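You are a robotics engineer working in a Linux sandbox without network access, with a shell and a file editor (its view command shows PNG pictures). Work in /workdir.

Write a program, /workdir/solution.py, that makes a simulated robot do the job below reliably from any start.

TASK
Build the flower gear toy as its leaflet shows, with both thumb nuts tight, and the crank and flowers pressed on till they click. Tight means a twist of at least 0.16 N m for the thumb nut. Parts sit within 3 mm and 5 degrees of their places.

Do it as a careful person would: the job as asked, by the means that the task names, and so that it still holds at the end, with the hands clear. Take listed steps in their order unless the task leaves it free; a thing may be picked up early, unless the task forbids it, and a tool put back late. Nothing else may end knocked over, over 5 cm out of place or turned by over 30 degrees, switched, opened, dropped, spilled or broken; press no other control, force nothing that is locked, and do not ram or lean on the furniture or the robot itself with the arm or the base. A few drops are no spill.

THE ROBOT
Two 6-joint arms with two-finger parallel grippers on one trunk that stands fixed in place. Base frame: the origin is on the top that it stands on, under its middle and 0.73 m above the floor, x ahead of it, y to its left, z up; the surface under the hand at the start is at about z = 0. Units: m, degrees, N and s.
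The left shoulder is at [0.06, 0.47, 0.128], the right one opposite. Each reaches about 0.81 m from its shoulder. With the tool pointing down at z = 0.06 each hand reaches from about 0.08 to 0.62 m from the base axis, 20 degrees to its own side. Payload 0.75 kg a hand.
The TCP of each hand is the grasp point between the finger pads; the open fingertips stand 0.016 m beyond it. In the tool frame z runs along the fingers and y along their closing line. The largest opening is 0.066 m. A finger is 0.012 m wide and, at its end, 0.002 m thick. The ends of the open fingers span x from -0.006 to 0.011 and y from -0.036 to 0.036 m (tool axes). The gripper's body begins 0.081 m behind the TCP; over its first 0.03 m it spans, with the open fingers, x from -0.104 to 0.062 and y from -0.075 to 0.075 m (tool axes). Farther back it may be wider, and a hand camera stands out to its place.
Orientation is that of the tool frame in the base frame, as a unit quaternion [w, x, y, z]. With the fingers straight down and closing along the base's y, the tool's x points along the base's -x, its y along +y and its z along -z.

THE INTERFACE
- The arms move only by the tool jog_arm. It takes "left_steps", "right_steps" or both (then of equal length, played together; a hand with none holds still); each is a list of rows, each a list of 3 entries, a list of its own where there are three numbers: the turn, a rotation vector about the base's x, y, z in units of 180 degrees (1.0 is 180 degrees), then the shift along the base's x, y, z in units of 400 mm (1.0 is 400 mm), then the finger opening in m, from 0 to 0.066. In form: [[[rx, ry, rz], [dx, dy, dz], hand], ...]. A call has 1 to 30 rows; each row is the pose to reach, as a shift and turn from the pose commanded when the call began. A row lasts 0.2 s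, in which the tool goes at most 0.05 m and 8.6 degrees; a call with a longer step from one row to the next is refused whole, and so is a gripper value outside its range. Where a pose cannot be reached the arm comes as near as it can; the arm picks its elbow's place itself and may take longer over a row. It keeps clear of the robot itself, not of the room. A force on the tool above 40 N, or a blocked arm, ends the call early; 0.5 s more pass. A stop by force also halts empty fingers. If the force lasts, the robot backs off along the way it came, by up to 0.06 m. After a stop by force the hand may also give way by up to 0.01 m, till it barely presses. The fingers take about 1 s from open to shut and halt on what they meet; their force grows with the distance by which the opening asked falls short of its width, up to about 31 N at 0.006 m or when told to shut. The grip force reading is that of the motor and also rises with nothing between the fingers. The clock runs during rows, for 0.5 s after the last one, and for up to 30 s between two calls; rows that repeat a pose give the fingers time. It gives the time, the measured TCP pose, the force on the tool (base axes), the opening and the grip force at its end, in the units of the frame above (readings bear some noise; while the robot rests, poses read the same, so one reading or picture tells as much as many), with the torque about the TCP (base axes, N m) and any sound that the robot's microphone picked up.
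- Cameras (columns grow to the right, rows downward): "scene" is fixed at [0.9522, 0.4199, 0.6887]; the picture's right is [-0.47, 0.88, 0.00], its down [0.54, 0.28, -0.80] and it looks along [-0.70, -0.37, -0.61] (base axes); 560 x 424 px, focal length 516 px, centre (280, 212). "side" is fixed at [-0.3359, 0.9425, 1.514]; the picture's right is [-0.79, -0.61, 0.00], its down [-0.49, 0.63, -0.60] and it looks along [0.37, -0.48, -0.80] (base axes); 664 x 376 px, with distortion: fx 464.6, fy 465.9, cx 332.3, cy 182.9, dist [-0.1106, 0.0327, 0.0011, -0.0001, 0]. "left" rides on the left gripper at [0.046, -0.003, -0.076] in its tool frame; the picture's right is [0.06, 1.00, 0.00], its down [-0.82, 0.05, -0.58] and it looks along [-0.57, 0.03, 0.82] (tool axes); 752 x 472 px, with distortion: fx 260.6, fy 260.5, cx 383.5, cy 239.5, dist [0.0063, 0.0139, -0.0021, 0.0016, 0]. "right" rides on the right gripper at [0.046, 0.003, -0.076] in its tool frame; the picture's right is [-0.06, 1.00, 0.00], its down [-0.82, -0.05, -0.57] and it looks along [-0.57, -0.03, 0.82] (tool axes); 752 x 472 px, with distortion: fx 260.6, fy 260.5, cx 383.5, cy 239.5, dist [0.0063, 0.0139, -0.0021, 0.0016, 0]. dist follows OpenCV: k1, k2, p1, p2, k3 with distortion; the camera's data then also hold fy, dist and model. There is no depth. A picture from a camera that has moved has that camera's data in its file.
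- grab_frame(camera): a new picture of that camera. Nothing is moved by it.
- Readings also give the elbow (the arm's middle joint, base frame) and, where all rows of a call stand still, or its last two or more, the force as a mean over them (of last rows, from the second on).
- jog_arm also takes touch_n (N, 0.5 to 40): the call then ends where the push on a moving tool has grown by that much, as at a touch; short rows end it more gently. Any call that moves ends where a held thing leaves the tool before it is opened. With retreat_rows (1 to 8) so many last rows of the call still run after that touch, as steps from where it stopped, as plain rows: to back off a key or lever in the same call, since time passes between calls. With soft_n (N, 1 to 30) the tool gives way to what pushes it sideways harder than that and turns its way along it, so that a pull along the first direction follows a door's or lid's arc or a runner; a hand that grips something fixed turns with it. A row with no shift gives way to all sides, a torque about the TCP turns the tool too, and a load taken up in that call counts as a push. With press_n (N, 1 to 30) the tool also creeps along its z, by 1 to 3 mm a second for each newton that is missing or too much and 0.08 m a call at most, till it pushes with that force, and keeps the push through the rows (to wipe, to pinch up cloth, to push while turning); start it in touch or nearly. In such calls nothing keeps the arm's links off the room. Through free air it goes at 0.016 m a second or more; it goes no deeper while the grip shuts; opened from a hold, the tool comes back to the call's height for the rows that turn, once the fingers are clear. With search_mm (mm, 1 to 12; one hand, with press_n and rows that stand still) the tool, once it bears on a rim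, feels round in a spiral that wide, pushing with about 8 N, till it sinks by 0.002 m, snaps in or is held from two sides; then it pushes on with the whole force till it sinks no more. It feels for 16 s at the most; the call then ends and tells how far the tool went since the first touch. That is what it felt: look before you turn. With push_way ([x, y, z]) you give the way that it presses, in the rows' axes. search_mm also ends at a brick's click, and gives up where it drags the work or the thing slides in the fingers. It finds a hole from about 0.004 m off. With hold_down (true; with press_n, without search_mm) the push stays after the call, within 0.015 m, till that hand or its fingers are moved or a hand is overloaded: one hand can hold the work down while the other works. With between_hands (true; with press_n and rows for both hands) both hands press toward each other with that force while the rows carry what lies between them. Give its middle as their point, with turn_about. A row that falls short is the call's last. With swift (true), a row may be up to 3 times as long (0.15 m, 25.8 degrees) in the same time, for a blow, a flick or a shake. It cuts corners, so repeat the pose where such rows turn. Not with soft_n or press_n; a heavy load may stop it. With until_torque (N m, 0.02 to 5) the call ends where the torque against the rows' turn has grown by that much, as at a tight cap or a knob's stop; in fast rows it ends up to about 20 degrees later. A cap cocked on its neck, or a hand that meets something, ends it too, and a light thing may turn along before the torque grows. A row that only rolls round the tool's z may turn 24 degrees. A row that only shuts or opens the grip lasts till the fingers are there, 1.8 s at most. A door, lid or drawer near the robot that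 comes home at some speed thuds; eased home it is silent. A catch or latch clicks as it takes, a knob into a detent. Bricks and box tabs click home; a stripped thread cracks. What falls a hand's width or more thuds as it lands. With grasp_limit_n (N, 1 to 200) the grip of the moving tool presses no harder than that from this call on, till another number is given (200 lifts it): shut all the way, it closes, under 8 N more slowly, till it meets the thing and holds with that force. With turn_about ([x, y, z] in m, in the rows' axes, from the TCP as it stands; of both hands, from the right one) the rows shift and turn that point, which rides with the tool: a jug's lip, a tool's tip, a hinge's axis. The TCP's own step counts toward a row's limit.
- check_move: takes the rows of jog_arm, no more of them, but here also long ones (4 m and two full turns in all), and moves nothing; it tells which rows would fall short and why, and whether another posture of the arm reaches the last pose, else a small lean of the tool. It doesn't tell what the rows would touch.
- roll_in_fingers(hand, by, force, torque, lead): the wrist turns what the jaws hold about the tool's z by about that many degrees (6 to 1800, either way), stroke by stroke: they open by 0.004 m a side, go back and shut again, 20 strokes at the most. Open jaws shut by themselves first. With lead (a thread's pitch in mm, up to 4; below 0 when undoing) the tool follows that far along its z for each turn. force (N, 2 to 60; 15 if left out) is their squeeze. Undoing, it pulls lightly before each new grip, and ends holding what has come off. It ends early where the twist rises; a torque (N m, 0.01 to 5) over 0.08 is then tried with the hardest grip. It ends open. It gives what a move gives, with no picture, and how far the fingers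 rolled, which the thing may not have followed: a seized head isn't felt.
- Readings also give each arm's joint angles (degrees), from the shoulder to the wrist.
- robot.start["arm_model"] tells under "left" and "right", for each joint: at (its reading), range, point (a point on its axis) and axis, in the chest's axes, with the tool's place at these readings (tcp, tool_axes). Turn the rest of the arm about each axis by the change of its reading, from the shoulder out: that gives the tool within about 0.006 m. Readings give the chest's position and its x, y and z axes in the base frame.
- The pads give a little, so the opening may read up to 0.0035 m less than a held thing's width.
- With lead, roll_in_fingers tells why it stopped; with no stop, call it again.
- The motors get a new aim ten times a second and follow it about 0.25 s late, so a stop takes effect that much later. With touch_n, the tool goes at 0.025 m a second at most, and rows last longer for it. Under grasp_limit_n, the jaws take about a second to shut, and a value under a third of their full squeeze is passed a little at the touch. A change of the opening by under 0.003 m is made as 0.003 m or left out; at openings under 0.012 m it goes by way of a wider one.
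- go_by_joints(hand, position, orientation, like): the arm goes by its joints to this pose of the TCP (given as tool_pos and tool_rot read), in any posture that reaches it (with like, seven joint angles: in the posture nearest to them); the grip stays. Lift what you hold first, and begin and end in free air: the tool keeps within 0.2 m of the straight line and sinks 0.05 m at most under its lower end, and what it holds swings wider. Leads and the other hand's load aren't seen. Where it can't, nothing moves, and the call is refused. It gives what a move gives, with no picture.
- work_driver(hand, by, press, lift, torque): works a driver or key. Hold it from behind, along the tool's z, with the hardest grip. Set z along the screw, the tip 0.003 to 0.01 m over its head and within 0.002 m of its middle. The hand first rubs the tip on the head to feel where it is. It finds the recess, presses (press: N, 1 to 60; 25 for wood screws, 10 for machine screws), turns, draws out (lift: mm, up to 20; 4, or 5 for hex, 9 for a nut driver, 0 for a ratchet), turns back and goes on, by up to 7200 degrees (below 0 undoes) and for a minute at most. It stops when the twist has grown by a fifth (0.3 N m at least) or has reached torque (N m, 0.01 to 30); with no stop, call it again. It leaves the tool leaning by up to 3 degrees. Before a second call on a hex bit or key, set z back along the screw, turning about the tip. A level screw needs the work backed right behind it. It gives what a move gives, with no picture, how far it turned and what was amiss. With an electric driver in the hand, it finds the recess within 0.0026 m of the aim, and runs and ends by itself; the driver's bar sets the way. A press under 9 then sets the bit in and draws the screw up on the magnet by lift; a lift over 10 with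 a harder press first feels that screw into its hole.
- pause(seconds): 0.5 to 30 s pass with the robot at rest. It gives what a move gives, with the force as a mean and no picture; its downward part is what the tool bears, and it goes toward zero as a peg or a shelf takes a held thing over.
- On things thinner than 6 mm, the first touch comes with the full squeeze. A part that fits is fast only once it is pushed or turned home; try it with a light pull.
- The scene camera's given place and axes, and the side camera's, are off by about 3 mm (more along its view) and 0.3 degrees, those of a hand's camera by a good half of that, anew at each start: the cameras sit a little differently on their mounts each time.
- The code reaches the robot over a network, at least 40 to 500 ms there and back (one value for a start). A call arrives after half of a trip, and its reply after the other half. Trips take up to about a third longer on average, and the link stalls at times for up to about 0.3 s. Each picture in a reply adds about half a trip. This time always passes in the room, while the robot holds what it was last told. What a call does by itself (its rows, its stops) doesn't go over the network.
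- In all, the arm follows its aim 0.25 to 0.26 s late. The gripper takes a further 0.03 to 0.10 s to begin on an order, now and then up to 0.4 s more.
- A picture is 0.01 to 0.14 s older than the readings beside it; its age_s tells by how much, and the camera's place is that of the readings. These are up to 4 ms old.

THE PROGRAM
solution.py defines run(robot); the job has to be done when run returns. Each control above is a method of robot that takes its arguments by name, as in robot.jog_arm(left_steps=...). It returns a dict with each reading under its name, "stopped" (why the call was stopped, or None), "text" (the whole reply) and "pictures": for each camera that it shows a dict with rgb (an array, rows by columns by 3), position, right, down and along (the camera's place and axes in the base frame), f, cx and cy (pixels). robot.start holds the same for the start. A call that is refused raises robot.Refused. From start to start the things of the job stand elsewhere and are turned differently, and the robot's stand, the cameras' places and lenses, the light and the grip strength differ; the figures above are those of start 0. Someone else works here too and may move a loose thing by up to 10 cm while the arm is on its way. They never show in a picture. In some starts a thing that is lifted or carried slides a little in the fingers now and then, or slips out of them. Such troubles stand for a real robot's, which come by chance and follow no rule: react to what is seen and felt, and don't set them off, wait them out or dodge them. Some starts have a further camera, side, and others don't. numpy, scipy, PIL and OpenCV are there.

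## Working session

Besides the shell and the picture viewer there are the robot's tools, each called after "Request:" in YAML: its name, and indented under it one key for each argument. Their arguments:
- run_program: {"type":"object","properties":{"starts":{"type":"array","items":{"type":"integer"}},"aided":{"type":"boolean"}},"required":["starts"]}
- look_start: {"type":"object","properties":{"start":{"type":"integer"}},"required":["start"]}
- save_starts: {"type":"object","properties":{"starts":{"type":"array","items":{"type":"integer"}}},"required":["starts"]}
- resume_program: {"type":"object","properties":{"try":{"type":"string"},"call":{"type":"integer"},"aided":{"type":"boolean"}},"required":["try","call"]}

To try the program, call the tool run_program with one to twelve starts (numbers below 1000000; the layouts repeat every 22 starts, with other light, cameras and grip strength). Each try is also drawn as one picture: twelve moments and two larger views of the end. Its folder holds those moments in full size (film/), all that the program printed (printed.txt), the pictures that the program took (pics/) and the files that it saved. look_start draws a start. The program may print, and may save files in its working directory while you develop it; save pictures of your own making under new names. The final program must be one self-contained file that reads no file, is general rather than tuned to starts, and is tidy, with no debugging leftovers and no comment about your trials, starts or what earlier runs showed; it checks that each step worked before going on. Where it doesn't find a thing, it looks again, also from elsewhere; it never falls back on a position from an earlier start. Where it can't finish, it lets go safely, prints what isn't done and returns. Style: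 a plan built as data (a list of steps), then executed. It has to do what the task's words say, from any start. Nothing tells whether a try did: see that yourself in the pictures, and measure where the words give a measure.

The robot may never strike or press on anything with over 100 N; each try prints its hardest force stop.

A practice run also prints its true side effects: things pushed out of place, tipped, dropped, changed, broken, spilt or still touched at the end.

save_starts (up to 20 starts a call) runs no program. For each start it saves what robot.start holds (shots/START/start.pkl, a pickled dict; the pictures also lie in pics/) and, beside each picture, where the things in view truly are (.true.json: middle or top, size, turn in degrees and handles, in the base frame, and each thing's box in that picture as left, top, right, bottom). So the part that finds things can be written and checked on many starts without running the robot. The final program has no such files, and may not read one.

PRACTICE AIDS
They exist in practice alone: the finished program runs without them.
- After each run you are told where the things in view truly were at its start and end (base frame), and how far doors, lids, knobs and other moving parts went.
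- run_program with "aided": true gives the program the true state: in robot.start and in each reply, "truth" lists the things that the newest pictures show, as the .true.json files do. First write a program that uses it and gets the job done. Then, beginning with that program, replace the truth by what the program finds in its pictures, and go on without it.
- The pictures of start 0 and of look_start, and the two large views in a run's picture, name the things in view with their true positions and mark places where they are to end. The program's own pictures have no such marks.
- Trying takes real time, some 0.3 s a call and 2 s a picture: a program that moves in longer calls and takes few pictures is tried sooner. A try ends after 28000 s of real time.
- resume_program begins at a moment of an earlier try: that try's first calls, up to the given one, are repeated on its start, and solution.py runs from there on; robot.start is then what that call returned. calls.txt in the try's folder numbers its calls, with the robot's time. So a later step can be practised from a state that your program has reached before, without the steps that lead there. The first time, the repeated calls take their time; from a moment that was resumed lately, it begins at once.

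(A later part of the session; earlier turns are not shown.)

View /workdir/tmp/a.png

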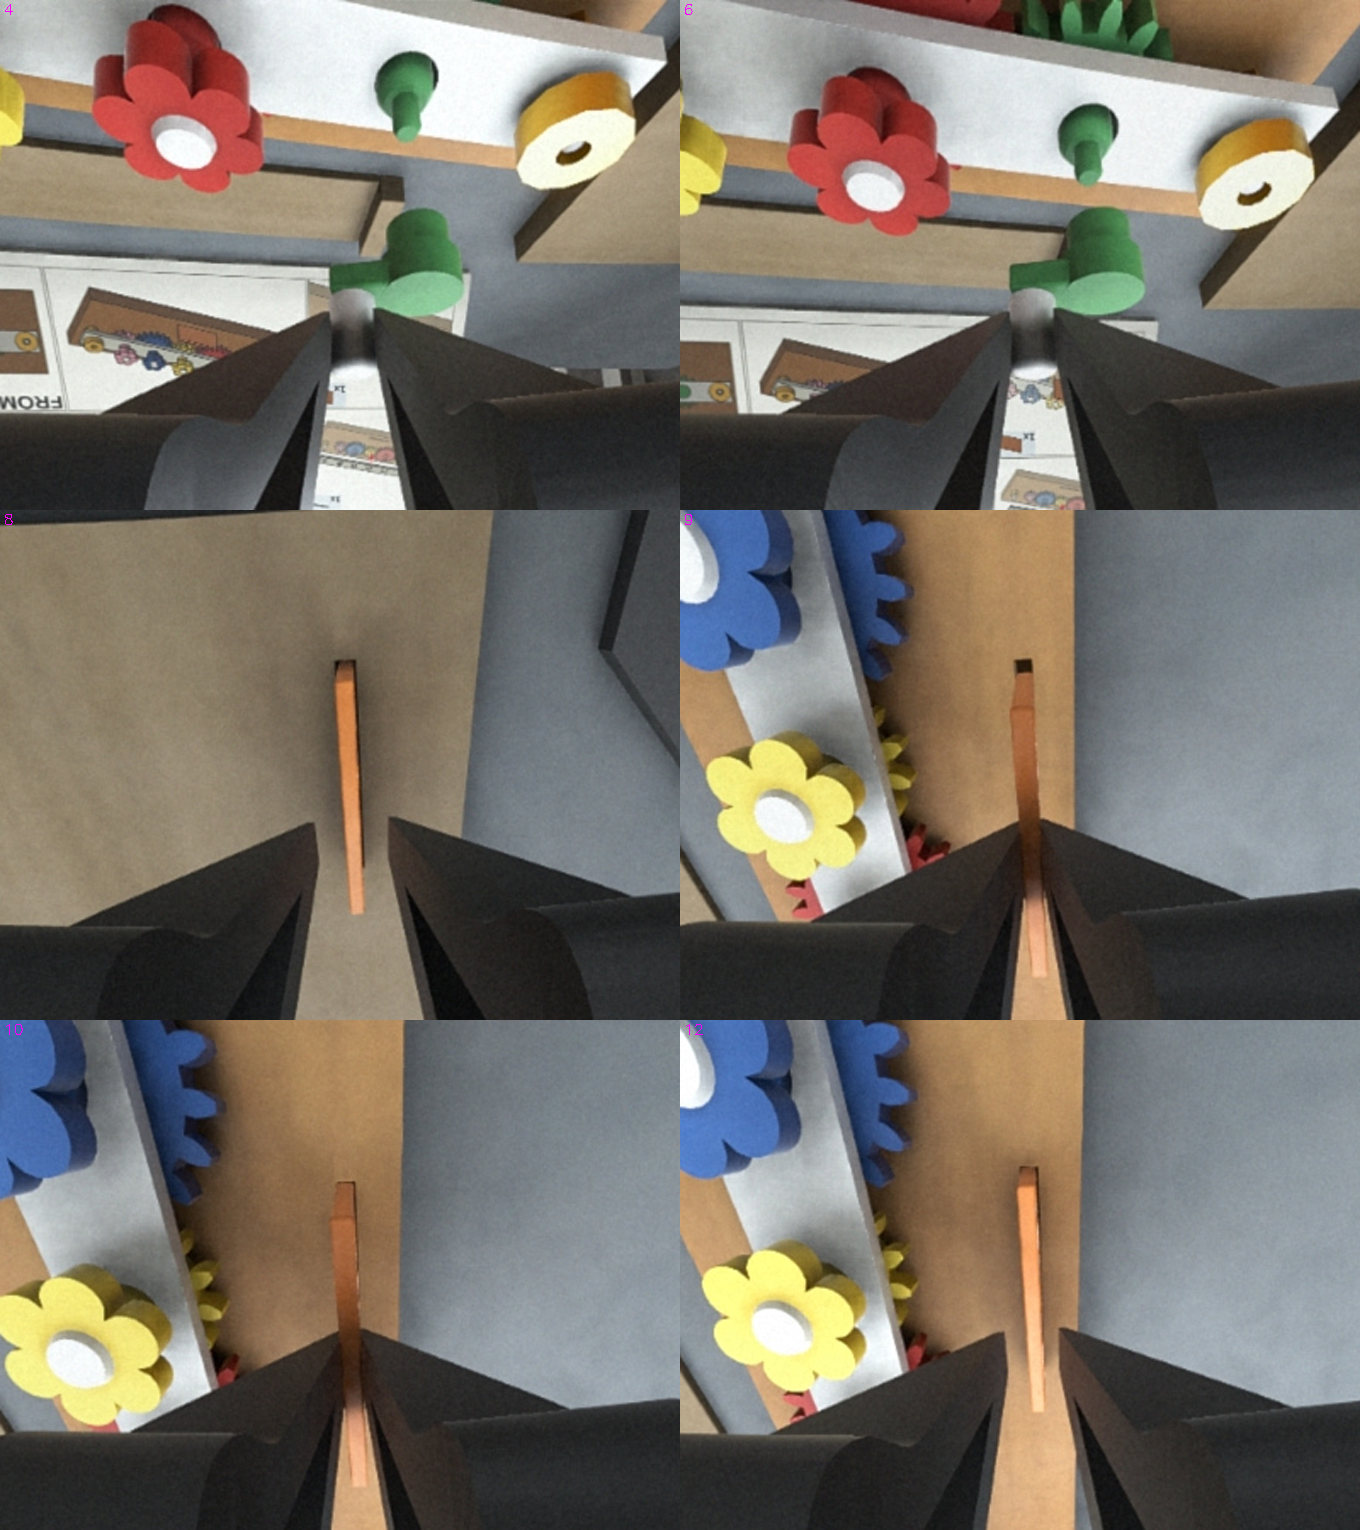

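```bash
cd /workdir; ls; wc -l src/*; cat dev/build.py; cat dev/tail.py
```

```text
dev
pics
runs
shots
solution.py
src
start0
tmp
      0 src/__pycache__
    178 src/a_geom.py
    115 src/b_kin.py
     90 src/c_things.py
    120 src/d_sight.py
    224 src/e_survey.py
    133 src/f_arm.py
    225 src/g_parts.py
    210 src/h_bench.py
    159 src/i_plan.py
    133 src/j_crew.py
    314 src/k_job.py
   1901 total
"""python3 dev/build.py [final | resume RUN STEP] [stop=N]"""
import sys,glob,re
args=sys.argv[1:]; final='final' in args
imports=[]; body=[]
for f in sorted(glob.glob('/workdir/src/[a-z]_*.py')):
    lines=[]
    for l in open(f).read().split('\n'):
        if re.match(r'from [a-z]_\w+ import \*',l): continue
        if re.match(r'(import|from) ',l): imports.append(l); continue
        if final and l.rstrip().endswith('#dbg'): continue
        lines.append(l)
    body.append('\n'.join(lines).strip('\n'))
imports=list(dict.fromkeys(imports))
std=[i for i in imports if re.search(r'collections|itertools|functools|dataclasses',i)]; rest=sorted((i for i in imports if i not in std),key=lambda i:(i.startswith('from'),i))
head=open('/workdir/src/head.txt').read() if glob.glob('/workdir/src/head.txt') else ''
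text=head+'\n'.join(std)+'\n\n'+'\n'.join(rest)+'\n\n'+'\n\n\n'.join(body)+'\n'
if not final:
    opts=dict(a.split('=') for a in args if '=' in a)
    text+='\nOPTS=%r\n'%opts+open('/workdir/dev/tail.py').read()
    if 'exp' in opts: text+='\n'+open('/workdir/dev/%s.py'%opts['exp']).read()
open('/workdir/solution.py','w').write(text); compile(text,'solution.py','exec'); print(len(text.split('\n')),'lines')
import os,pickle,time,traceback,sys,resource
np.set_printoptions(precision=2,suppress=True,linewidth=200)
def log(*a): print(*a,file=LOG,flush=True)
def show(t): return t*[1,1,1,1/DEG,1/DEG,1/DEG]
def describe(T): return 'tilt%d yaw%d'%(angle_between(T[:3,2],-Z)/DEG,np.arctan2(-T[0,1],T[1,1])/DEG)
class Rec:
    def __init__(s,r): s.r=r; s.start=r.start; s.Refused=r.Refused; s.n=0; s.last={k:v for k,v in r.start.items() if k!='pictures'}; s.log=[]; os.makedirs('snaps',exist_ok=True); s.calls=0; s.tag=''
    def grab_frame(s,camera):
        r=s.r.grab_frame(camera=camera); s.calls+=1
        d=dict(r['pictures'][camera]); d.update(cam=camera,read=s.last,truth=r.get('truth'),tag=s.tag); d['rgb']=cv2.imencode('.jpg',d['rgb'][...,::-1],[1,97,cv2.IMWRITE_JPEG_SAMPLING_FACTOR,cv2.IMWRITE_JPEG_SAMPLING_FACTOR_444])[1]
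        pickle.dump(d,open(f'snaps/{s.n:03d}_{camera}.pkl','wb')); s.n+=1
        return r
    def __getattr__(s,name):
        f=getattr(s.r,name)
        def g(**kw):
            r=f(**kw); s.calls+=1
            s.last={k:v for k,v in r.items() if k not in('pictures','truth')}
            s.log.append((s.calls,name,kw,s.last))
            extra=[l for l in r['text'].split('\n') if not l.startswith(('t:','left_','right_','chest','left joints','right joints'))]
            if extra: log('   >>',s.calls,name,' | '.join(extra)[:300])
            return r
        return g
def state_of(crew):
    b=crew.bench
    return dict(survey=b.survey.__dict__,parts={n:{k:v for k,v in p.__dict__.items() if k not in('survey','kind')} for n,p in b.parts.items()},whites=b.whites,others={k:v[1] for k,v in b.others.items()},
        hands={h:dict(aim=a.aim,grip=a.grip,seats=a.seats,joints=a.joints) for h,a in crew.hands.items()},calls=crew.robot.calls)
def restore(crew,d):
    b=crew.bench; b.survey.__dict__.update(d['survey']); b.whites=d['whites']
    for n,p in d['parts'].items(): b.parts[n].__dict__.update(p)
    for k,F in d['others'].items(): b.others[k]=({'robot':ROBOT_FEET,'rest':REST,'leaflet':LEAFLET}[k],F)
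    for h,a in d['hands'].items(): crew.hands[h].__dict__.update(a)
    crew.robot.calls=d['calls']
def run(robot):
    global LOG
    LOG=open('log.txt','w'); robot=Rec(robot); crew=Crew(robot); first=0; t0=time.time()
    if 'resume' in OPTS:
        r,k=OPTS['resume'].split(':'); first=int(k); restore(crew,pickle.load(open(f'/workdir/runs/{r}/state{first:02d}.pkl','rb')))
    try:
        for k,(name,*args) in enumerate(PLAN):
            if k<first or k in eval(OPTS.get('skip','()')): continue
            pickle.dump(state_of(crew),open(f'state{k:02d}.pkl','wb'))
            if k>=int(OPTS.get('stop',99)): break
            log('STEP',k,name,args,'call',robot.calls,'t',robot.last['t'],'real %.0f cpu %.0f'%(time.time()-t0,time.process_time()))
            (crew.do if hasattr(crew,'do') else lambda n,*a:getattr(crew,n)(*a))(name,*args)
        pickle.dump(state_of(crew),open(f'state{len(PLAN):02d}.pkl','wb'))
        log('END call',robot.calls,'real %.0f cpu %.0f'%(time.time()-t0,time.process_time()),'MB',resource.getrusage(0).ru_maxrss//1000)
    except Exception as e:
        pickle.dump(state_of(crew),open('state99.pkl','wb')); log('call',robot.calls)
        log(traceback.format_exc()); print('FAILED at step',k,name,args,repr(e))
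    pickle.dump(robot.log,open('log.pkl','wb'))wc: src/__pycache__: Is a directory
```

```bash
cd /workdir; cat src/a_geom.py src/b_kin.py src/c_things.py
```

```text
from collections import namedtuple

import cv2
import numpy as np
from scipy.spatial.transform import Rotation

DEG = np.pi / 180
X, Y, Z = np.eye(3)


# ---------------------------------------------------------------- geometry

def unit(v):
    return v / np.maximum(np.linalg.norm(v, axis=-1, keepdims=True), 1e-12)


def length(v):
    return float(np.linalg.norm(v))


def angle_between(a, b):
    return float(np.arccos(np.clip(unit(a) @ unit(b), -1, 1)))


def wrapped(angle, period=2 * np.pi):
    return (angle + period / 2) % period - period / 2


def heading(angle):
    return np.array([np.cos(angle), np.sin(angle), 0.0])


def turn(vector):
    return cv2.Rodrigues(np.asarray(vector, float))[0]


def turn_vector(matrix):
    return Rotation.from_matrix(matrix).as_rotvec()


def turn_onto(a, b):
    """The smallest turn that takes direction a onto direction b."""
    axis = np.cross(a, b)
    if length(axis) < 1e-9:
        axis = np.cross(a, X if abs(a[0]) < 0.9 else Y)
    return turn(unit(axis) * angle_between(a, b))


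def pose(place=(0, 0, 0), axes=np.eye(3)):
    result = np.eye(4)
    result[:3, :3], result[:3, 3] = axes, place
    return result


def flat_pose(x, y, yaw, z=0.0):
    return pose((x, y, z), turn(Z * yaw))


def inverse(frame):
    return pose(-frame[:3, 3] @ frame[:3, :3], frame[:3, :3].T)


def placed(frame, points):
    return np.asarray(points, float) @ frame[:3, :3].T + frame[:3, 3]


def shifted(frame, shift):
    return pose(frame[:3, 3] + shift, frame[:3, :3])


def nudged(frame, twist):
    """The frame after a shift and a turn about its own origin, both in outer axes."""
    return pose(frame[:3, 3] + twist[:3], turn(twist[3:]) @ frame[:3, :3])


def twist_between(start, end):
    return np.r_[end[:3, 3] - start[:3, 3], turn_vector(end[:3, :3] @ start[:3, :3].T)]


def cross_matrix(v):
    return np.array([[0, -v[2], v[1]], [v[2], 0, -v[0]], [-v[1], v[0], 0]])


def yaw_of(frame):
    return float(np.arctan2(frame[1, 0], frame[0, 0]))


def circle(radius, centre=(0, 0), corners=32, start=0.0):
    angles = start + np.arange(corners) * 2 * np.pi / corners
    return np.c_[np.cos(angles), np.sin(angles)] * radius + centre


def oblong(long, wide, centre=(0, 0)):
    return np.array([[-1, -1], [1, -1], [1, 1], [-1, 1]]) * [long / 2, wide / 2] + centre


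def lifted(outline, z):
    return np.c_[outline, np.full(len(outline), float(z))]


def along_outline(outline, step):
    """Evenly spaced points of a closed outline, their directions and their sides' numbers."""
    sides = np.roll(outline, -1, 0) - outline
    ends = np.cumsum(np.linalg.norm(sides, axis=1))
    count = max(int(ends[-1] / step), 10)
    at = (np.arange(count) + 0.5) * ends[-1] / count
    side = np.searchsorted(ends, at)
    ways = unit(sides)[side]
    return outline[side] + sides[side] - ways * (ends[side] - at)[:, None], ways, side


Prism = namedtuple("Prism", "outline bottom top tapers white", defaults=((1.0, 1.0), False))


class Shape:
    """A solid of convex prisms along z, with the rims of its holes (outline, z, facing)."""

    def __init__(self, prisms, rims=(), step=1.0):
        self.corners, self.white = [], [prism.white for prism in prisms]
        planes, self.first, points, ways, faces = [], [], [], [], []
        for outline, bottom, top, tapers, _ in prisms:
            first, sides, centre = len(planes), len(outline), outline.mean(0)
            low, high = (lifted(centre + (outline - centre) * taper, z) for taper, z in zip(tapers, (bottom, top)))
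            self.corners.append(np.r_[low, high])
            self.first.append(first)
            outward = unit(np.cross(np.roll(low, -1, 0) - low, high - low))
            planes += list(np.c_[outward, (outward * low).sum(1)]) + [[0, 0, -1, -bottom], [0, 0, 1, top]]
            for ring, cap, sense in ((low, sides, -1), (high, sides + 1, 1)):
                at, way, side = along_outline(ring[:, :2], step)
                points.append(lifted(at, ring[0, 2]))
                ways.append(lifted(way, 0) * sense)
                faces.append(np.c_[np.full(len(side), cap), side] + first)
            count = max(int((top - bottom) / step), 1)
            for share in (np.arange(count) + 0.5) / count:
                points.append(low + share * (high - low))
                ways.append(unit(high - low))
                faces.append(np.c_[np.roll(np.arange(sides), 1), np.arange(sides)] + first)
        self.planes, self.points = np.array(planes, float), np.concatenate(self.corners)
        self.low, self.high = self.points.min(0), self.points.max(0)
        self.middle = (self.low + self.high) / 2
        self.radius = np.linalg.norm(self.points - self.middle, axis=1).max()
        points, ways, faces = map(np.concatenate, (points, ways, faces))
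        beside = self.planes[faces[:, 1], :3] + self.planes[faces[:, 0], :3] * np.where(ways[:, 2:] == 0, -1, 1)
        bare = self.depths(points + 0.02 * beside) < 0
        self.edge_points, self.edge_ways, self.edge_faces = points[bare], ways[bare], faces[bare]
        self.rims = [(lifted(at, z), lifted(way, 0) * -facing, facing)
                     for outline, z, facing in rims for at, way, _ in [along_outline(outline, step)]]

    def depths(self, points):
        """How deep each point lies in the solid; below zero outside it."""
        heights = points @ self.planes[:, :3].T - self.planes[:, 3]
        return -np.maximum.reduceat(heights, self.first, axis=1).min(1)

    def first_hit(self, eye, points):
        """Where the rays from the eye enter the solid: 1 at the point, infinity for a miss."""
        slope = (points - eye) @ self.planes[:, :3].T
        slope[np.abs(slope) < 1e-9] = 1e-9
        at = (self.planes[:, 3] - self.planes[:, :3] @ eye) / slope
        enter = np.maximum.reduceat(np.where(slope < 0, at, -np.inf), self.first, axis=1)
        leave = np.minimum.reduceat(np.where(slope > 0, at, np.inf), self.first, axis=1)
        return np.where((enter < leave) & (leave > 0), enter, np.inf).min(1)

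    def edges(self, eye):
        """The edge points seen from the eye, their directions, and which of them bound the silhouette."""
        facing = (self.planes[:, :3] @ eye > self.planes[:, 3])[self.edge_faces]
        upright = self.edge_ways[:, 2] != 0
        keep = np.where(upright, facing[:, 0] != facing[:, 1], facing.any(1))
        points = [self.edge_points[keep]]
        ways = [(self.edge_ways * np.where(facing[:, 0], 1, -1)[:, None])[keep]]
        for at, way, side in self.rims:
            if (eye[2] - at[0, 2]) * side > 0:
                points.append(at)
                ways.append(way)
        points, ways = np.concatenate(points), np.concatenate(ways)
        distance = np.linalg.norm(points - eye, axis=1)
        hit = self.first_hit(eye, points + 0.05 * unit(np.cross(points - eye, ways)))
        seen = hit > 1 - 0.6 / distance
        return points[seen], ways[seen], np.isinf(hit[seen])
from a_geom import *


# ---------------------------------------------------------------- the arms' build

SIDE = {"left": 1, "right": -1}
SHOULDER = np.array([60.0, 470.0, 128.0])
UPPER_ARM, FOREARM, HAND = np.array([60.0, 0.0, 300.0]), 300.0, 199.7
JOINT_RANGE = np.array([[-170, -98, 12, -165, 14, -168], [170, 67, 165, 165, 121, 168]]) * DEG
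USUAL_LOAD = np.array([0.0, 7.0, 4.0, 0.0, 0.0, 0.0])


def shoulder_of(hand):
    return SHOULDER * [1, SIDE[hand], 1]


def forward(hand, joints):
    """The tool's pose at these joint angles, with a point on each joint's axis and the axes."""
    roll = -SIDE[hand] * Z
    place, axes, points, lines = shoulder_of(hand), np.eye(3), [], []
    links = ((roll, 0 * Z), (Y, UPPER_ARM), (Y, FOREARM * Z), (roll, 0 * Z), (Y, 0 * Z), (roll, HAND * Z))
    for angle, (line, link) in zip(joints, links):
        points.append(place)
        lines.append(axes @ line)
        axes = axes @ turn(line * angle)
        place = place + axes @ link
    return pose(place, axes), np.array(points), np.array(lines)


def jacobian(place, points, lines):
    return np.r_[np.cross(lines, place - points).T, lines.T]


def backward(hand, tool):
    """The joint angles for one or many poses of the tool (elbow up, wrist unflipped); NaN out of reach."""
    wrist = tool[..., :3, 3] - HAND * tool[..., :3, 2] - shoulder_of(hand)
    upper, span = length(UPPER_ARM), np.linalg.norm(wrist, axis=-1)
    span = np.where((span > 150) & (span < upper + FOREARM - 1), span, np.nan)
    kink = np.arctan2(UPPER_ARM[0], UPPER_ARM[2])
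    bend = np.arccos((span ** 2 - upper ** 2 - FOREARM ** 2) / (2 * upper * FOREARM))
    lean = np.arccos(wrist[..., 2] / span) - np.arctan2(FOREARM * np.sin(bend), upper + FOREARM * np.cos(bend))
    outward = unit(wrist * [1, 1, 0])
    cos, sin = np.cos(lean + bend)[..., None], np.sin(lean + bend)[..., None]
    rest = np.stack([cos * outward - sin * Z, outward[..., [1, 0, 2]] * [-1, 1, 0], sin * outward + cos * Z], -2) @ tool[..., :3, :3]
    sense = -SIDE[hand]
    return np.stack([sense * np.arctan2(wrist[..., 1], wrist[..., 0]), lean - kink, bend + kink,
                     sense * np.arctan2(rest[..., 1, 2], rest[..., 0, 2]), np.arccos(np.clip(rest[..., 2, 2], -1, 1)),
                     sense * np.arctan2(rest[..., 2, 1], -rest[..., 2, 0])], -1)


def margins(joints):
    """How far each joint is from the nearer end of its range."""
    return np.minimum(joints - JOINT_RANGE[0], JOINT_RANGE[1] - joints)


def in_range(joints):
    return bool((margins(joints) > 0).all())


def gravity_load(tool, points, lines):
    """The torque of the arm's weight on each joint, in N m."""
    masses = ((0.6 * points[2] + 0.4 * points[1], 0.8, 1), (0.5 * (points[2] + points[4]), 0.8, 2),
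              (0.55 * points[4] + 0.45 * tool[:3, 3], 1.0, 5))
    return sum(0.0098 * mass * (np.cross(centre - points, -Z) * lines).sum(1) * (np.arange(6) <= last)
               for centre, mass, last in masses)


def hanging(yaw, pitch=0.0):
    """Tool axes with the fingers down and the camera looking along yaw; pitch leans the fingers that way."""
    return turn(Z * yaw) @ turn(-Y * pitch) @ np.diag([-1.0, 1.0, -1.0])


# Sections of a finger in the tool's axes: z, x from and to, y from and to (beyond half the opening).
FINGER = np.array([[15.0, -1.6, 8.4, 0.0, 0.9], [-30.0, -18.0, 18.0, 4.5, 21.0], [-50.0, -25.5, 29.5, 6.0, 27.0],
                   [-72.0, -25.5, 29.5, 6.0, 27.0]])
PAD = np.array([3.4, 0.0, 15.0])
FINGER_EDGES = np.array([[[8.35, 0.85, 15.0], [15.25, 16.53, -20.0]], [[-14.35, 3.51, -20.0], [-1.59, -0.06, 15.0]],
                         [[-0.5, 0.0, 14.9], [6.5, 0.0, 14.9]]])
CAMERA_SEAT = {"left": pose((46.2, -2.5, -77.3), turn(np.array([-28.05, -26.4, 83.62]) * DEG)),
               "right": pose((46.5, 3.0, -77.3), turn(np.array([-26.81, -28.51, 90.25]) * DEG))}


def on_fingers(points, width):
    """Points of one finger, for both fingers at this opening."""
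    return [(points + Y * width / 2) * [1, side, 1] for side in (1, -1)]


def finger_hulls(width):
    rings = [np.array([[x, y, z] for x in (x0, x1) for y in (y0, y1)]) for z, x0, x1, y0, y1 in FINGER]
    return [hull for low, high in zip(rings, rings[1:]) for hull in on_fingers(np.r_[low, high], width)]


def finger_edges(width):
    shares = np.linspace(0.05, 0.95, 14)[:, None]
    points = np.concatenate([start + shares * (end - start) for start, end in FINGER_EDGES])
    ways = np.repeat(unit(FINGER_EDGES[:, 1] - FINGER_EDGES[:, 0]), len(shares), 0)
    return np.concatenate(on_fingers(points, width)), np.r_[-ways, ways * [1, -1, 1]]


def skin(start, end, spacing):
    """Points over the faces of a tapering box between two sections (z, x from, x to, y from, y to)."""
    start, end = np.array(start, float), np.array(end, float)
    rings = [start + share * (end - start) for share in np.linspace(0, 1, int(abs(end[0] - start[0]) / spacing) + 2)]
    return np.concatenate([lifted(np.r_[outline, along_outline(outline, spacing)[0]], z) for z, x0, x1, y0, y1 in rings
                           for outline in [oblong(x1 - x0, y1 - y0, ((x0 + x1) / 2, (y0 + y1) / 2))]])


FINGER_SKIN = np.concatenate([skin(a, b, spacing) for a, b, spacing in zip(FINGER, FINGER[1:], (3.5, 7, 11))])
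BODY_SKIN = np.concatenate([skin((near, *box), (far, *box), 16) for near, far, box in (
    (-70, -105, (-30, 34, -81, 81)), (-67, -115, (34, 65, -27, 27)), (-87, -153, (-109, -30, -35, 35)),
    (-105, -235, (-42, 42, -46, 46)))])


def hand_points(width):
    return np.concatenate(on_fingers(FINGER_SKIN, width) + [BODY_SKIN])
from b_kin import *


# ---------------------------------------------------------------- the things' sizes (mm)

BASE_SIZE, BASE_TOP, AXLE_LINE = (320.0, 116.0), 24.0, 12.0
HOLES = {"green": -94.2, "red": -42.6, "yellow": 6.0, "blue": 51.6, "pink": 94.2}
POSTS = {"left": -140.0, "right": 140.0}
SLOT, SLOT_DEPTH = oblong(60.6, 4.8, (0, -44)), 12.0
BOARD_SIZE, BOARD_TOP = (240.0, 220.0), 17.0
STRIP_SIZE, STRIP_THICK, REST_TOP = (310.0, 30.0), 7.0, 14.0
STRIP_HOLES = [circle(7.75, (u, 0)) for u in HOLES.values()] + [circle(4.5, (u, 0)) for u in POSTS.values()]
TEETH = {"green": 14, "red": 20, "yellow": 12, "blue": 18, "pink": 10}
AXLE_LENGTH, AXLE_STORE = 34.0, [(u, -85.0, 5.0) for u in (-80.0, -40.0, 0.0, 40.0, 80.0)]
PEGS, SIGN_STORE = [(-75, 0), (0, 0), (-75, 75), (0, 75), (70, 75)], (60.0, -75.0, 5.0)
POST_TOP, NUT_SEAT, STUD_TOP, THREAD_PITCH, THREAD_LENGTH = 37.0, 44.4, 54.5, 1.25, 7.6
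HUB_TOP, SPIGOT_TOP = 49.6, 58.0
LEAFLET_SIZE, LEAFLET_LEAN = (420.0, 297.0), 26 * DEG


def round_bar(radius, bottom, top, centre=(0, 0), corners=32, start=0.0, **more):
    return Prism(circle(radius, centre, corners, start), bottom, top, **more)


def block(long, wide, bottom, top, centre=(0, 0)):
    return Prism(oblong(long, wide, centre), bottom, top)


def gear_shape(teeth):
    pitch = 1.5 * teeth
    flank = np.array([[pitch - 4.2, 1.8], [pitch - 0.2, 2.0], [pitch + 2.5, 0.85]])
    tooth = np.r_[flank * [1, -1], flank[::-1]]
    return Shape([round_bar(pitch - 3.75, 0, 10), round_bar(7, 10, 23.2), round_bar(7, 23.2, 25.6, tapers=(1, 0.66)),
                  round_bar(3.2, 25.6, 33), round_bar(3.2, 33, 34, tapers=(1, 0.76))]
                 + [Prism(tooth @ turn(Z * k * 2 * np.pi / teeth)[:2, :2].T, 0, 10) for k in range(teeth)],
                 [(circle(3.2), 0, -1)])


def bulk(*prisms):
    """A plain stand-in for a thing, to keep clear of."""
    return Shape(prisms, step=20)


# A hold: the point between the pads, the width there, the closing lines' angles, how far the fingertips pass the point,
# and the point's place along the tool's x.
Hold = namedtuple("Hold", "centre width lines reach across", defaults=(PAD[0],))
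# A kind of part: it looks the same after a turn of 1 / folds about its z. It lies still when tilted about its x by
# one of its rests, and it rights itself when let go at a tilt up to steady (None: it cannot stand).
Kind = namedtuple("Kind", "shape bulk folds holds rests steady", defaults=((), None))


def gear_kind(teeth):
    tips = 1.5 * teeth + 2.5
    return Kind(gear_shape(teeth), bulk(round_bar(tips, 0, 10, corners=16), round_bar(7, 10, 25, corners=12), round_bar(3.2, 25, 34, corners=8)),
                teeth, [Hold((0, 0, 17.5), 14.0, (0, np.pi / teeth), 5.0), Hold((0, 0, 5), 2 * tips, (0,), 3.5)],
                (np.pi / 2 + np.arctan2(tips - 3.5, 23.5),), 38 * DEG)


GEARS = {colour: gear_kind(teeth) for colour, teeth in TEETH.items()}
FLOWER = Kind(Shape([round_bar(7.4, 0, 9.5), round_bar(9, 9.5, 18.7, corners=6), round_bar(6.4, 18.7, 22, tapers=(1, 0.78), white=True)]
                    + [round_bar(6, 9.5, 18.7, centre, 20) for centre in circle(10.7, corners=6)], [(circle(3.4), 0, -1)]),
              bulk(round_bar(7.4, 0, 9.5, corners=12), round_bar(17.6, 9.5, 18.7, corners=6), round_bar(6, 18.7, 22, corners=8)), 6,
              [Hold((0, 0, 14.1), 30.5, (30 * DEG,), 5.0), Hold((0, 0, 14.1), 33.4, (0,), 5.0), Hold((0, 0, 3), 14.8, (0, 30 * DEG), 2.0)],
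              (90 * DEG,), 0.0)
CRANK_PRISMS = [round_bar(7.5, 0, 9), round_bar(9.5, 9, 18), block(21.1, 9.6, 11, 18, (10.55, 0)),
                round_bar(5.5, 18, 36, (16.4, 0), white=True)]
CRANK = Kind(Shape(CRANK_PRISMS, [(circle(3.4), 0, -1)]), bulk(*CRANK_PRISMS), 1,
             [Hold((16.4, 0, 27), 11.0, np.arange(12) * 30 * DEG, reach) for reach in (4.0, 2.0, 0.5)]
             + [Hold((0, 0, 13.5), 19.0, (90 * DEG, -90 * DEG), 4.0)],
             (90 * DEG, -90 * DEG))
NUT_PRISMS = [round_bar(7, 0, 3), round_bar(14, 3, 13, corners=12, start=15 * DEG)]
NUT = Kind(Shape(NUT_PRISMS, [(circle(4), 0, -1), (circle(4), 13, 1)]), bulk(*NUT_PRISMS), 12,
           [Hold((0, 0, 8), 27.0, (0,), 4.0, 0.5), Hold((0, 0, 6), 27.0, (0,), 2.0, 0.5)], (90 * DEG,), 0.0)
AXLE = Kind(Shape([round_bar(3, 0, 0.6, tapers=(0.8, 1)), round_bar(3, 0.6, 33.4), round_bar(3, 33.4, 34, tapers=(1, 0.8))], step=0.7),
            bulk(round_bar(3, 0, 34, corners=8)), 24, [Hold((0, 0, 24), 6.0, (0,), 5.0)])
SIGN = Kind(Shape([block(60, 4, 0, 42)]), bulk(block(60, 4, 0, 42)), 1, [Hold((0, 0, 32), 4.0, (90 * DEG, -90 * DEG), 6.0)])
STRIP = Kind(Shape([block(*STRIP_SIZE, 0, STRIP_THICK)], [(hole, STRIP_THICK, 1) for hole in STRIP_HOLES], step=2),
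             bulk(block(*STRIP_SIZE, 0, STRIP_THICK)), 1, [Hold((0, 0, 4), 30.0, (90 * DEG, -90 * DEG), 4.0)])

SCENERY = {
    "base": bulk(block(*BASE_SIZE, 0, BASE_TOP), *[round_bar(radius, BASE_TOP, top, (u, AXLE_LINE), 12) for u in POSTS.values()
                                                   for radius, top in ((8, POST_TOP), (4, STUD_TOP))]),
    "gear board": bulk(block(*BOARD_SIZE, 0, BOARD_TOP)),
    "flower board": bulk(block(*BOARD_SIZE, 0, BOARD_TOP), *[round_bar(2.8, BOARD_TOP, 24, peg, 8) for peg in PEGS]),
    "strip": bulk(block(*STRIP_SIZE, REST_TOP, REST_TOP + STRIP_THICK)),
}
REST = bulk(block(248, 50, 0, 3), *[block(12, 50, 3, REST_TOP, (u, 0)) for u in (-118, 118)])
LEAFLET = bulk(block(LEAFLET_SIZE[0] + 6, 40, -20, LEAFLET_SIZE[1], (0, 17)))
ROBOT_FEET = bulk(round_bar(48, 0, 90, corners=12), round_bar(25, 90, 900, corners=8),
                  *[round_bar(105, 0, 150, shoulder_of(hand)[:2], 12) for hand in SIDE])
```

```bash
cd /workdir; cat src/d_sight.py src/e_survey.py
```

```text
from c_things import *


# ---------------------------------------------------------------- pictures

def reported_pose(picture):
    axes = np.column_stack([picture["right"], picture["down"], picture["along"]])
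    return pose(np.array(picture["position"]) * 1000, Rotation.from_matrix(axes).as_matrix())


class View:
    """A hand camera's picture, freed of distortion, with the camera's pose."""

    def __init__(self, hand, picture, joints, width):
        self.hand, self.joints, self.width = hand, joints, width
        self.focal = np.array([picture["f"], picture.get("fy", picture["f"])])
        self.centre = np.array([picture["cx"], picture["cy"]])
        lens = np.array([[self.focal[0], 0, self.centre[0]], [0, self.focal[1], self.centre[1]], [0, 0, 1]])
        self.size = np.array(picture["rgb"].shape[1::-1])
        maps = cv2.initUndistortRectifyMap(lens, np.array(picture.get("dist", [0.0] * 5)), None, lens,
                                           tuple(self.size), cv2.CV_32FC1)
        self.rgb = cv2.GaussianBlur(cv2.remap(picture["rgb"], *maps, cv2.INTER_CUBIC), (0, 0), 0.6)
        inside = cv2.remap(np.ones(self.rgb.shape[:2], np.uint8), *maps, cv2.INTER_NEAREST)
        self.blind = 1 - cv2.erode(inside, np.ones((5, 5)), borderValue=0)
        self.pose, self.masks = reported_pose(picture), {}

    @property
    def eye(self):
        return self.pose[:3, 3]

    def ahead(self, points):
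        return (points - self.eye) @ self.pose[:3, :3]

    def pixels(self, points):
        local = self.ahead(points)
        return local[..., :2] / np.maximum(local[..., 2:], 1.0) * self.focal + self.centre

    def rays(self, pixels):
        flat = (np.asarray(pixels, float) - self.centre) / self.focal
        return unit(np.concatenate([flat, np.ones_like(flat[..., :1])], -1) @ self.pose[:3, :3].T)

    def on_level(self, pixels, z):
        rays = self.rays(pixels)
        return self.eye + rays * ((z - self.eye[2]) / np.minimum(rays[..., 2:], -1e-3))

    def shows(self, points, blind=None):
        at = self.pixels(np.atleast_2d(points))[None]
        return sampled(self.blind if blind is None else blind, at, cv2.INTER_NEAREST, 1)[0] == 0

    def paint(self, mask, corners, value=1, origin=(0, 0)):
        """Fills the outline of a convex body, given by its corners."""
        corners = corners[self.ahead(corners)[:, 2] > 8]
        if len(corners) > 2:
            at = np.round(np.clip(self.pixels(corners) - origin, -5000, 5000) * 16).astype(np.int32)
            cv2.fillConvexPoly(mask, cv2.convexHull(at), value, shift=4)


def sampled(image, pixels, method=cv2.INTER_LINEAR, outside=0):
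    pixels = np.clip(pixels, -1e4, 1e4).astype(np.float32)
    return cv2.remap(image, pixels[..., 0], pixels[..., 1], method, borderValue=outside)


class Edges:
    """Model edge points matched to the steps that a picture shows across them.

    A one-channel image has to fall outward; in a colour image any step counts."""

    def __init__(self, view, image, points, ways, reach, least=4.0, blind=None):
        blind = view.blind if blind is None else blind
        self.view = view
        self.open = view.shows(points, blind) if len(points) else np.zeros(0, bool)
        self.found = self.open.copy()
        self.pixels, self.normals = np.zeros((2, len(points), 2))
        self.offsets, self.strength = np.zeros((2, len(points)))
        if not self.open.any():
            return
        at = view.pixels(points[self.open])
        tangents = unit(view.pixels(points[self.open] + 0.01 * ways[self.open]) - at)
        normals = np.c_[-tangents[:, 1], tangents[:, 0]]
        steps = np.arange(-np.ceil(reach) - 1, np.ceil(reach) + 1.1, 0.5)
        lines = at[:, None] + steps[:, None] * normals[:, None]
        profile = np.mean([sampled(image, lines + side * tangents[:, None]) for side in (-0.8, 0, 0.8)], 0, np.float32)
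        fall = profile[:, :-2] - profile[:, 2:]
        fall = np.linalg.norm(fall, axis=2) if fall.ndim == 3 else fall
        fall[sampled(blind, lines[:, 1:-1], cv2.INTER_NEAREST, 1) > 0] = np.nan
        before, here, after = fall[:, :-2], fall[:, 1:-1], fall[:, 2:]
        peaks = (here >= before) & (here >= after) & (here > least)
        best = np.argmax(np.where(peaks, here * np.exp(-0.5 * (steps[2:-2] / reach) ** 2), 0), 1)
        rows = np.arange(len(at))
        before, here, after = (np.nan_to_num(a[rows, best]) for a in (before, here, after))
        offsets = steps[best + 2] + 0.25 * (before - after) / np.minimum(before - 2 * here + after, -1e-6)
        self.found[self.open] = peaks[rows, best]
        self.offsets[self.open], self.strength[self.open] = offsets, here
        self.pixels[self.open], self.normals[self.open] = at + offsets[:, None] * normals, normals

    def share(self, within=1.0):
        return float((self.found & (np.abs(self.offsets) < within)).sum() / max(self.open.sum(), 1))

    def misfit(self, points):
        """For the matched points: the gaps to the picture's edges, and how a shift of each closes them."""
        points, normals = points[self.found], self.normals[self.found] * self.view.focal
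        local = self.view.ahead(points)
        gaps = ((self.pixels[self.found] - self.view.pixels(points)) * self.normals[self.found]).sum(1)
        slope = np.c_[normals, -(normals * local[:, :2]).sum(1) / local[:, 2]] / local[:, 2:]
        return gaps, slope @ self.view.pose[:3, :3].T, points


def twist_slope(slope, points, about):
    return np.c_[slope, np.cross(points - about, slope)]


def robust_weights(gaps, scale):
    return 1 / (1 + (gaps / scale) ** 2) ** 2 / scale ** 2


def shrinking(reach, last=2.0):
    reaches = [last, last]
    while reaches[0] < reach:
        reaches.insert(0, reaches[0] * 1.7)
    return reaches
from d_sight import *


# ---------------------------------------------------------------- where the hands and the fixtures truly are

class Fixture:
    """A flat thing on the table whose edges tell a camera where it is."""

    def __init__(self, size, foot, top, colour, holes=()):
        self.size, self.top, self.colour = size, top, np.float32(colour)
        outlines = [(oblong(*size), 4.0, 1)] + [(hole, 1.5, -1) for hole in holes]
        parts = [(lifted(at, top), lifted(way, 0) * sense, np.full(len(at), (top - foot) * (sense > 0)))
                 for outline, step, sense in outlines for at, way, _ in [along_outline(outline, step)]]
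        self.points, self.ways, self.drops = (np.concatenate(column) for column in zip(*parts))

    def edges(self, view, frame):
        """Edge points with their directions and numbers. A side face in view shows at its top or at its foot."""
        points, ways = placed(frame, self.points), self.ways @ frame[:3, :3].T
        feet = points - self.drops[:, None] * Z
        faced = (self.drops > 0) & ((np.cross(ways, Z) * (view.eye - points)).sum(1) > 0)
        along = unit(view.pixels(points + 0.1 * ways) - view.pixels(points))
        apart = np.abs((along[:, ::-1] * [-1, 1] * (view.pixels(feet) - view.pixels(points))).sum(1))
        tops, both = np.flatnonzero(~faced | (apart > 4) | (apart < 0.5)), np.flatnonzero(faced & (apart > 4))
        numbers = np.r_[tops, both]
        return np.r_[self.points[tops], self.points[both] - self.drops[both, None] * Z], self.ways[numbers], numbers


WARM, PALE = (1, 0, -0.7), (0, 0.3, 0.7)
FIXTURES = {
    "base": Fixture(BASE_SIZE, 0, BASE_TOP, WARM, [SLOT] + [circle(3.1, (u, AXLE_LINE)) for u in HOLES.values()]),
    "gear board": Fixture(BOARD_SIZE, 0, BOARD_TOP, WARM),
    "flower board": Fixture(BOARD_SIZE, 0, BOARD_TOP, WARM),
    "strip": Fixture(STRIP_SIZE, REST_TOP, REST_TOP + STRIP_THICK, PALE, STRIP_HOLES),
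}
OFFSET, FLEX, STAND, LOCAL, MOUNT = slice(0, 6), slice(6, 12), slice(12, 15), slice(15, 21), slice(21, 27)
ARM_SPREAD = np.r_[[2.5 * DEG] * 6, [0.15 * DEG] * 6, [1.5] * 3, [0.3] * 3, [0.07 * DEG] * 3, [2.0] * 3, [0.2 * DEG] * 3]


class Survey:
    """One Kalman filter for each arm's errors, its camera's seat, and the fixtures' places."""

    def __init__(self):
        self.slots, self.known = {}, set()
        spreads = []
        for name in list(SIDE) + list(FIXTURES):
            spread = ARM_SPREAD if name in SIDE else [30.0, 30.0, 0.2]
            self.slots[name] = np.arange(len(spread)) + len(spreads)
            spreads += list(spread)
        self.state, self.cover = np.zeros(len(spreads)), np.diag(np.square(spreads))
        self.last_seen_from = {hand: 0 * Z for hand in SIDE}

    def frame(self, name):
        return flat_pose(*self.state[self.slots[name]])

    def doubt(self, name, shift, yaw):
        slot = self.slots[name]
        self.cover[slot, slot] += np.square([shift, shift, yaw])

    def put(self, name, x, y, yaw):
        slot = self.slots[name]
        self.state[slot] = x, y, yaw
        self.cover[slot, :] = self.cover[:, slot] = 0
        self.doubt(name, 20.0, 0.1)
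        self.known.add(name)

    def pinned(self, frame, names=FIXTURES):
        """A pose in the frame of the nearest fixture, so that it follows when that one is measured anew."""
        name = min(self.known & set(names), key=lambda name: length((self.frame(name) - frame)[:2, 3]), default=None)
        return (inverse(self.frame(name)) @ frame if name else frame), name

    def offsets(self, hand):
        return self.state[self.slots[hand]][OFFSET]

    def _bend(self, hand, joints):
        errors = self.state[self.slots[hand]]
        return errors[OFFSET] + errors[FLEX] * (gravity_load(*forward(hand, joints)) - USUAL_LOAD)

    def _local(self, hand):
        return nudged(np.eye(4), self.state[self.slots[hand]][LOCAL])

    def mount(self, hand):
        return nudged(CAMERA_SEAT[hand], self.state[self.slots[hand]][MOUNT])

    def tool(self, hand, joints):
        """The tool's true pose at these readings."""
        tool = forward(hand, joints + self._bend(hand, joints))[0]
        return shifted(tool, self.state[self.slots[hand]][STAND]) @ self._local(hand)

    def joints_for(self, hand, tool):
        """The readings at which the tool truly has this pose; NaN out of reach."""
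        true = backward(hand, shifted(tool @ inverse(self._local(hand)), -self.state[self.slots[hand]][STAND]))
        return true if np.isnan(true).any() else true - self._bend(hand, true - self.offsets(hand))

    def _camera_slope(self, view):
        """How the camera shifts and turns with each entry of the state."""
        tool = self.tool(view.hand, view.joints)
        view.pose = tool @ self.mount(view.hand)
        _, points, lines = forward(view.hand, view.joints + self._bend(view.hand, view.joints))
        joints = jacobian(view.eye, points, lines)
        own = np.kron(np.eye(2), tool[:3, :3])
        local = own.copy()
        local[:3, 3:] = -cross_matrix(view.eye - tool[:3, 3]) @ tool[:3, :3]
        slope = np.zeros((6, len(self.state)))
        load = gravity_load(*forward(view.hand, view.joints)) - USUAL_LOAD
        slope[:, self.slots[view.hand]] = np.c_[joints, joints * load, np.eye(6)[:, :3], local, own]
        return slope

    def _fixture_slope(self, name, slope, points, view, camera):
        rows = -twist_slope(slope, points, view.eye) @ camera
        rows[:, self.slots[name]] += twist_slope(slope, points, self.frame(name)[:3, 3])[:, [0, 1, 5]]
        return rows

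    def advance(self, view, strain=1.0):
        """The local error fades with the way gone since the last picture."""
        tool = forward(view.hand, view.joints)[0]
        marker = tool[:3, 3] + 100 * tool[:3, 0]
        keep = 0.9 * np.exp(-length(marker - self.last_seen_from[view.hand]) / 80)
        self.last_seen_from[view.hand] = marker
        slot = self.slots[view.hand][LOCAL]
        self.state[slot] *= keep
        self.cover[slot, :] *= keep
        self.cover[:, slot] *= keep
        self.cover[slot, slot] += ARM_SPREAD[LOCAL] ** 2 * (strain ** 2 - keep ** 2)
        view.pose = self.tool(view.hand, view.joints) @ self.mount(view.hand)

    def hide_fingers(self, view):
        fingers, tool = np.zeros_like(view.blind), view.pose @ inverse(self.mount(view.hand))
        for hull in finger_hulls(view.width):
            view.paint(fingers, placed(tool, hull))
        fingers[int(0.8 * len(fingers)):] = 1
        view.blind |= cv2.dilate(fingers, np.ones((5, 5)))

    def seat_camera(self, view):
        """Fits the fingers' edges, which tells how the camera sits on the hand. Gives the share that fits."""
        points, ways = finger_edges(view.width)
        image, slot = -16 * np.sqrt(np.maximum(view.rgb.max(2), 1, dtype=np.float32)), self.slots[view.hand][MOUNT]
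        before, prior = self.state.copy(), np.linalg.inv(self.cover)
        for reach in shrinking(25):
            view.pose = self.mount(view.hand)
            edges = Edges(view, image, points, ways, reach)
            for _ in range(3):
                gaps, slope, at = edges.misfit(points)
                rows = np.zeros((len(gaps), len(before)))
                rows[:, slot] = -twist_slope(slope, at, view.eye)
                weighted = rows.T * robust_weights(gaps, reach / 2.5)
                information = prior + weighted @ rows
                self.state += np.linalg.solve(information, weighted @ gaps + prior @ (before - self.state))
                view.pose = self.mount(view.hand)
        if edges.share() > 0.6:
            self.cover = np.linalg.inv(information)
        else:
            self.state = before
        return edges.share()

    def _match(self, view, name, reach, blind):
        frame, fixture = self.frame(name), FIXTURES[name]
        points, ways, numbers = fixture.edges(view, frame)
        edges = Edges(view, view.rgb @ fixture.colour, placed(frame, points), ways @ frame[:3, :3].T, reach, blind=blind)
        return edges, points, numbers

    def _reach(self, view, name, blind):
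        """How far from the model its edges may lie in the picture; None if too little of it is in view."""
        edges, points, _ = self._match(view, name, 2, blind)
        if edges.open.sum() < 20:
            return None
        edges.found = edges.open
        _, slope, points = edges.misfit(placed(self.frame(name), points))
        rows = self._fixture_slope(name, slope, points, view, self._camera_slope(view))
        return float(np.clip(3 * np.sqrt(np.percentile(((rows @ self.cover) * rows).sum(1), 75)), 3, 30))

    def _share(self, view, name, blind):
        edges, _, numbers = self._match(view, name, 2, blind)
        return len(set(numbers[edges.found & (np.abs(edges.offsets) < 1)])) / max(len(set(numbers[edges.open])), 1)

    def locate(self, view, names, blind=None):
        """Fits the fixtures' edges in a picture. Tells for each one in view whether it did fit."""
        reaches = {name: reach for name in names for reach in [self._reach(view, name, blind)] if reach}
        if not reaches:
            return {}
        before, prior = self.state.copy(), np.linalg.inv(self.cover)
        for reach in shrinking(max(reaches.values())):
            matches = {name: self._match(view, name, reach, blind) for name in reaches}
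            for _ in range(3):
                camera = self._camera_slope(view)
                information, pull = prior.copy(), prior @ (before - self.state)
                for name, (edges, points, _) in matches.items():
                    gaps, slope, points = edges.misfit(placed(self.frame(name), points))
                    rows = self._fixture_slope(name, slope, points, view, camera)
                    weighted = rows.T * robust_weights(gaps, reach / 2.5) * np.minimum(edges.strength[edges.found] / 12, 1)
                    information += weighted @ rows
                    pull += weighted @ gaps
                self.state += np.linalg.solve(information, pull)
            self._camera_slope(view)
        shares = {name: self._share(view, name, blind) for name in reaches}
        view.surprise, view.shares = float((self.state - before) @ prior @ (self.state - before)), shares  #dbg
        worst = min(shares, key=shares.get)
        if shares[worst] > 0.5:
            self.cover = np.linalg.inv(information)
            return dict.fromkeys(shares, True)
        self.state = before
        self._camera_slope(view)
        return {worst: False, **self.locate(view, set(reaches) - {worst}, blind)}

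    def search(self, view, name, near, span=(70, 70), yaws=np.arange(-104, -75, 2) * DEG):
        """Finds a fixture's oblong in a picture by its colour, and takes that as its place."""
        fixture, cell, rim = FIXTURES[name], 2.0, 8.0
        image, seen = view.rgb @ fixture.colour, (view.blind == 0).astype(np.float32)
        inner = tuple(int(side / cell) | 1 for side in fixture.size)
        bands = [tuple(side + int(grow * rim / cell) for side in inner) for grow in (-2, 0, 2)]
        extent = [np.arange(-half, half + 1, cell) for half in np.array(fixture.size) / 2 + max(span) + rim]
        grid = np.stack([*np.meshgrid(*extent), np.full((len(extent[1]), len(extent[0])), fixture.top)], -1)
        best = (-np.inf, None)
        for yaw in yaws:
            points = placed(flat_pose(*near, yaw), grid)
            at = view.pixels(points)
            weight = sampled(seen, at)
            sums = [cv2.boxFilter(np.dstack([sampled(image, at) * weight, weight]), -1, band, normalize=False,
                                  borderType=cv2.BORDER_CONSTANT) for band in bands]
            inside, outside = sums[1] - sums[0], sums[2] - sums[1]
            score = inside[..., 0] / (inside[..., 1] + 50) - outside[..., 0] / (outside[..., 1] + 1)
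            score[(np.abs(points[..., :2] - near) > span).any(-1)] = -np.inf
            index = np.unravel_index(np.argmax(score), score.shape)
            best = max(best, (score[index], (*points[index][:2], yaw)), key=lambda entry: entry[0])
        self.put(name, *best[1])
```

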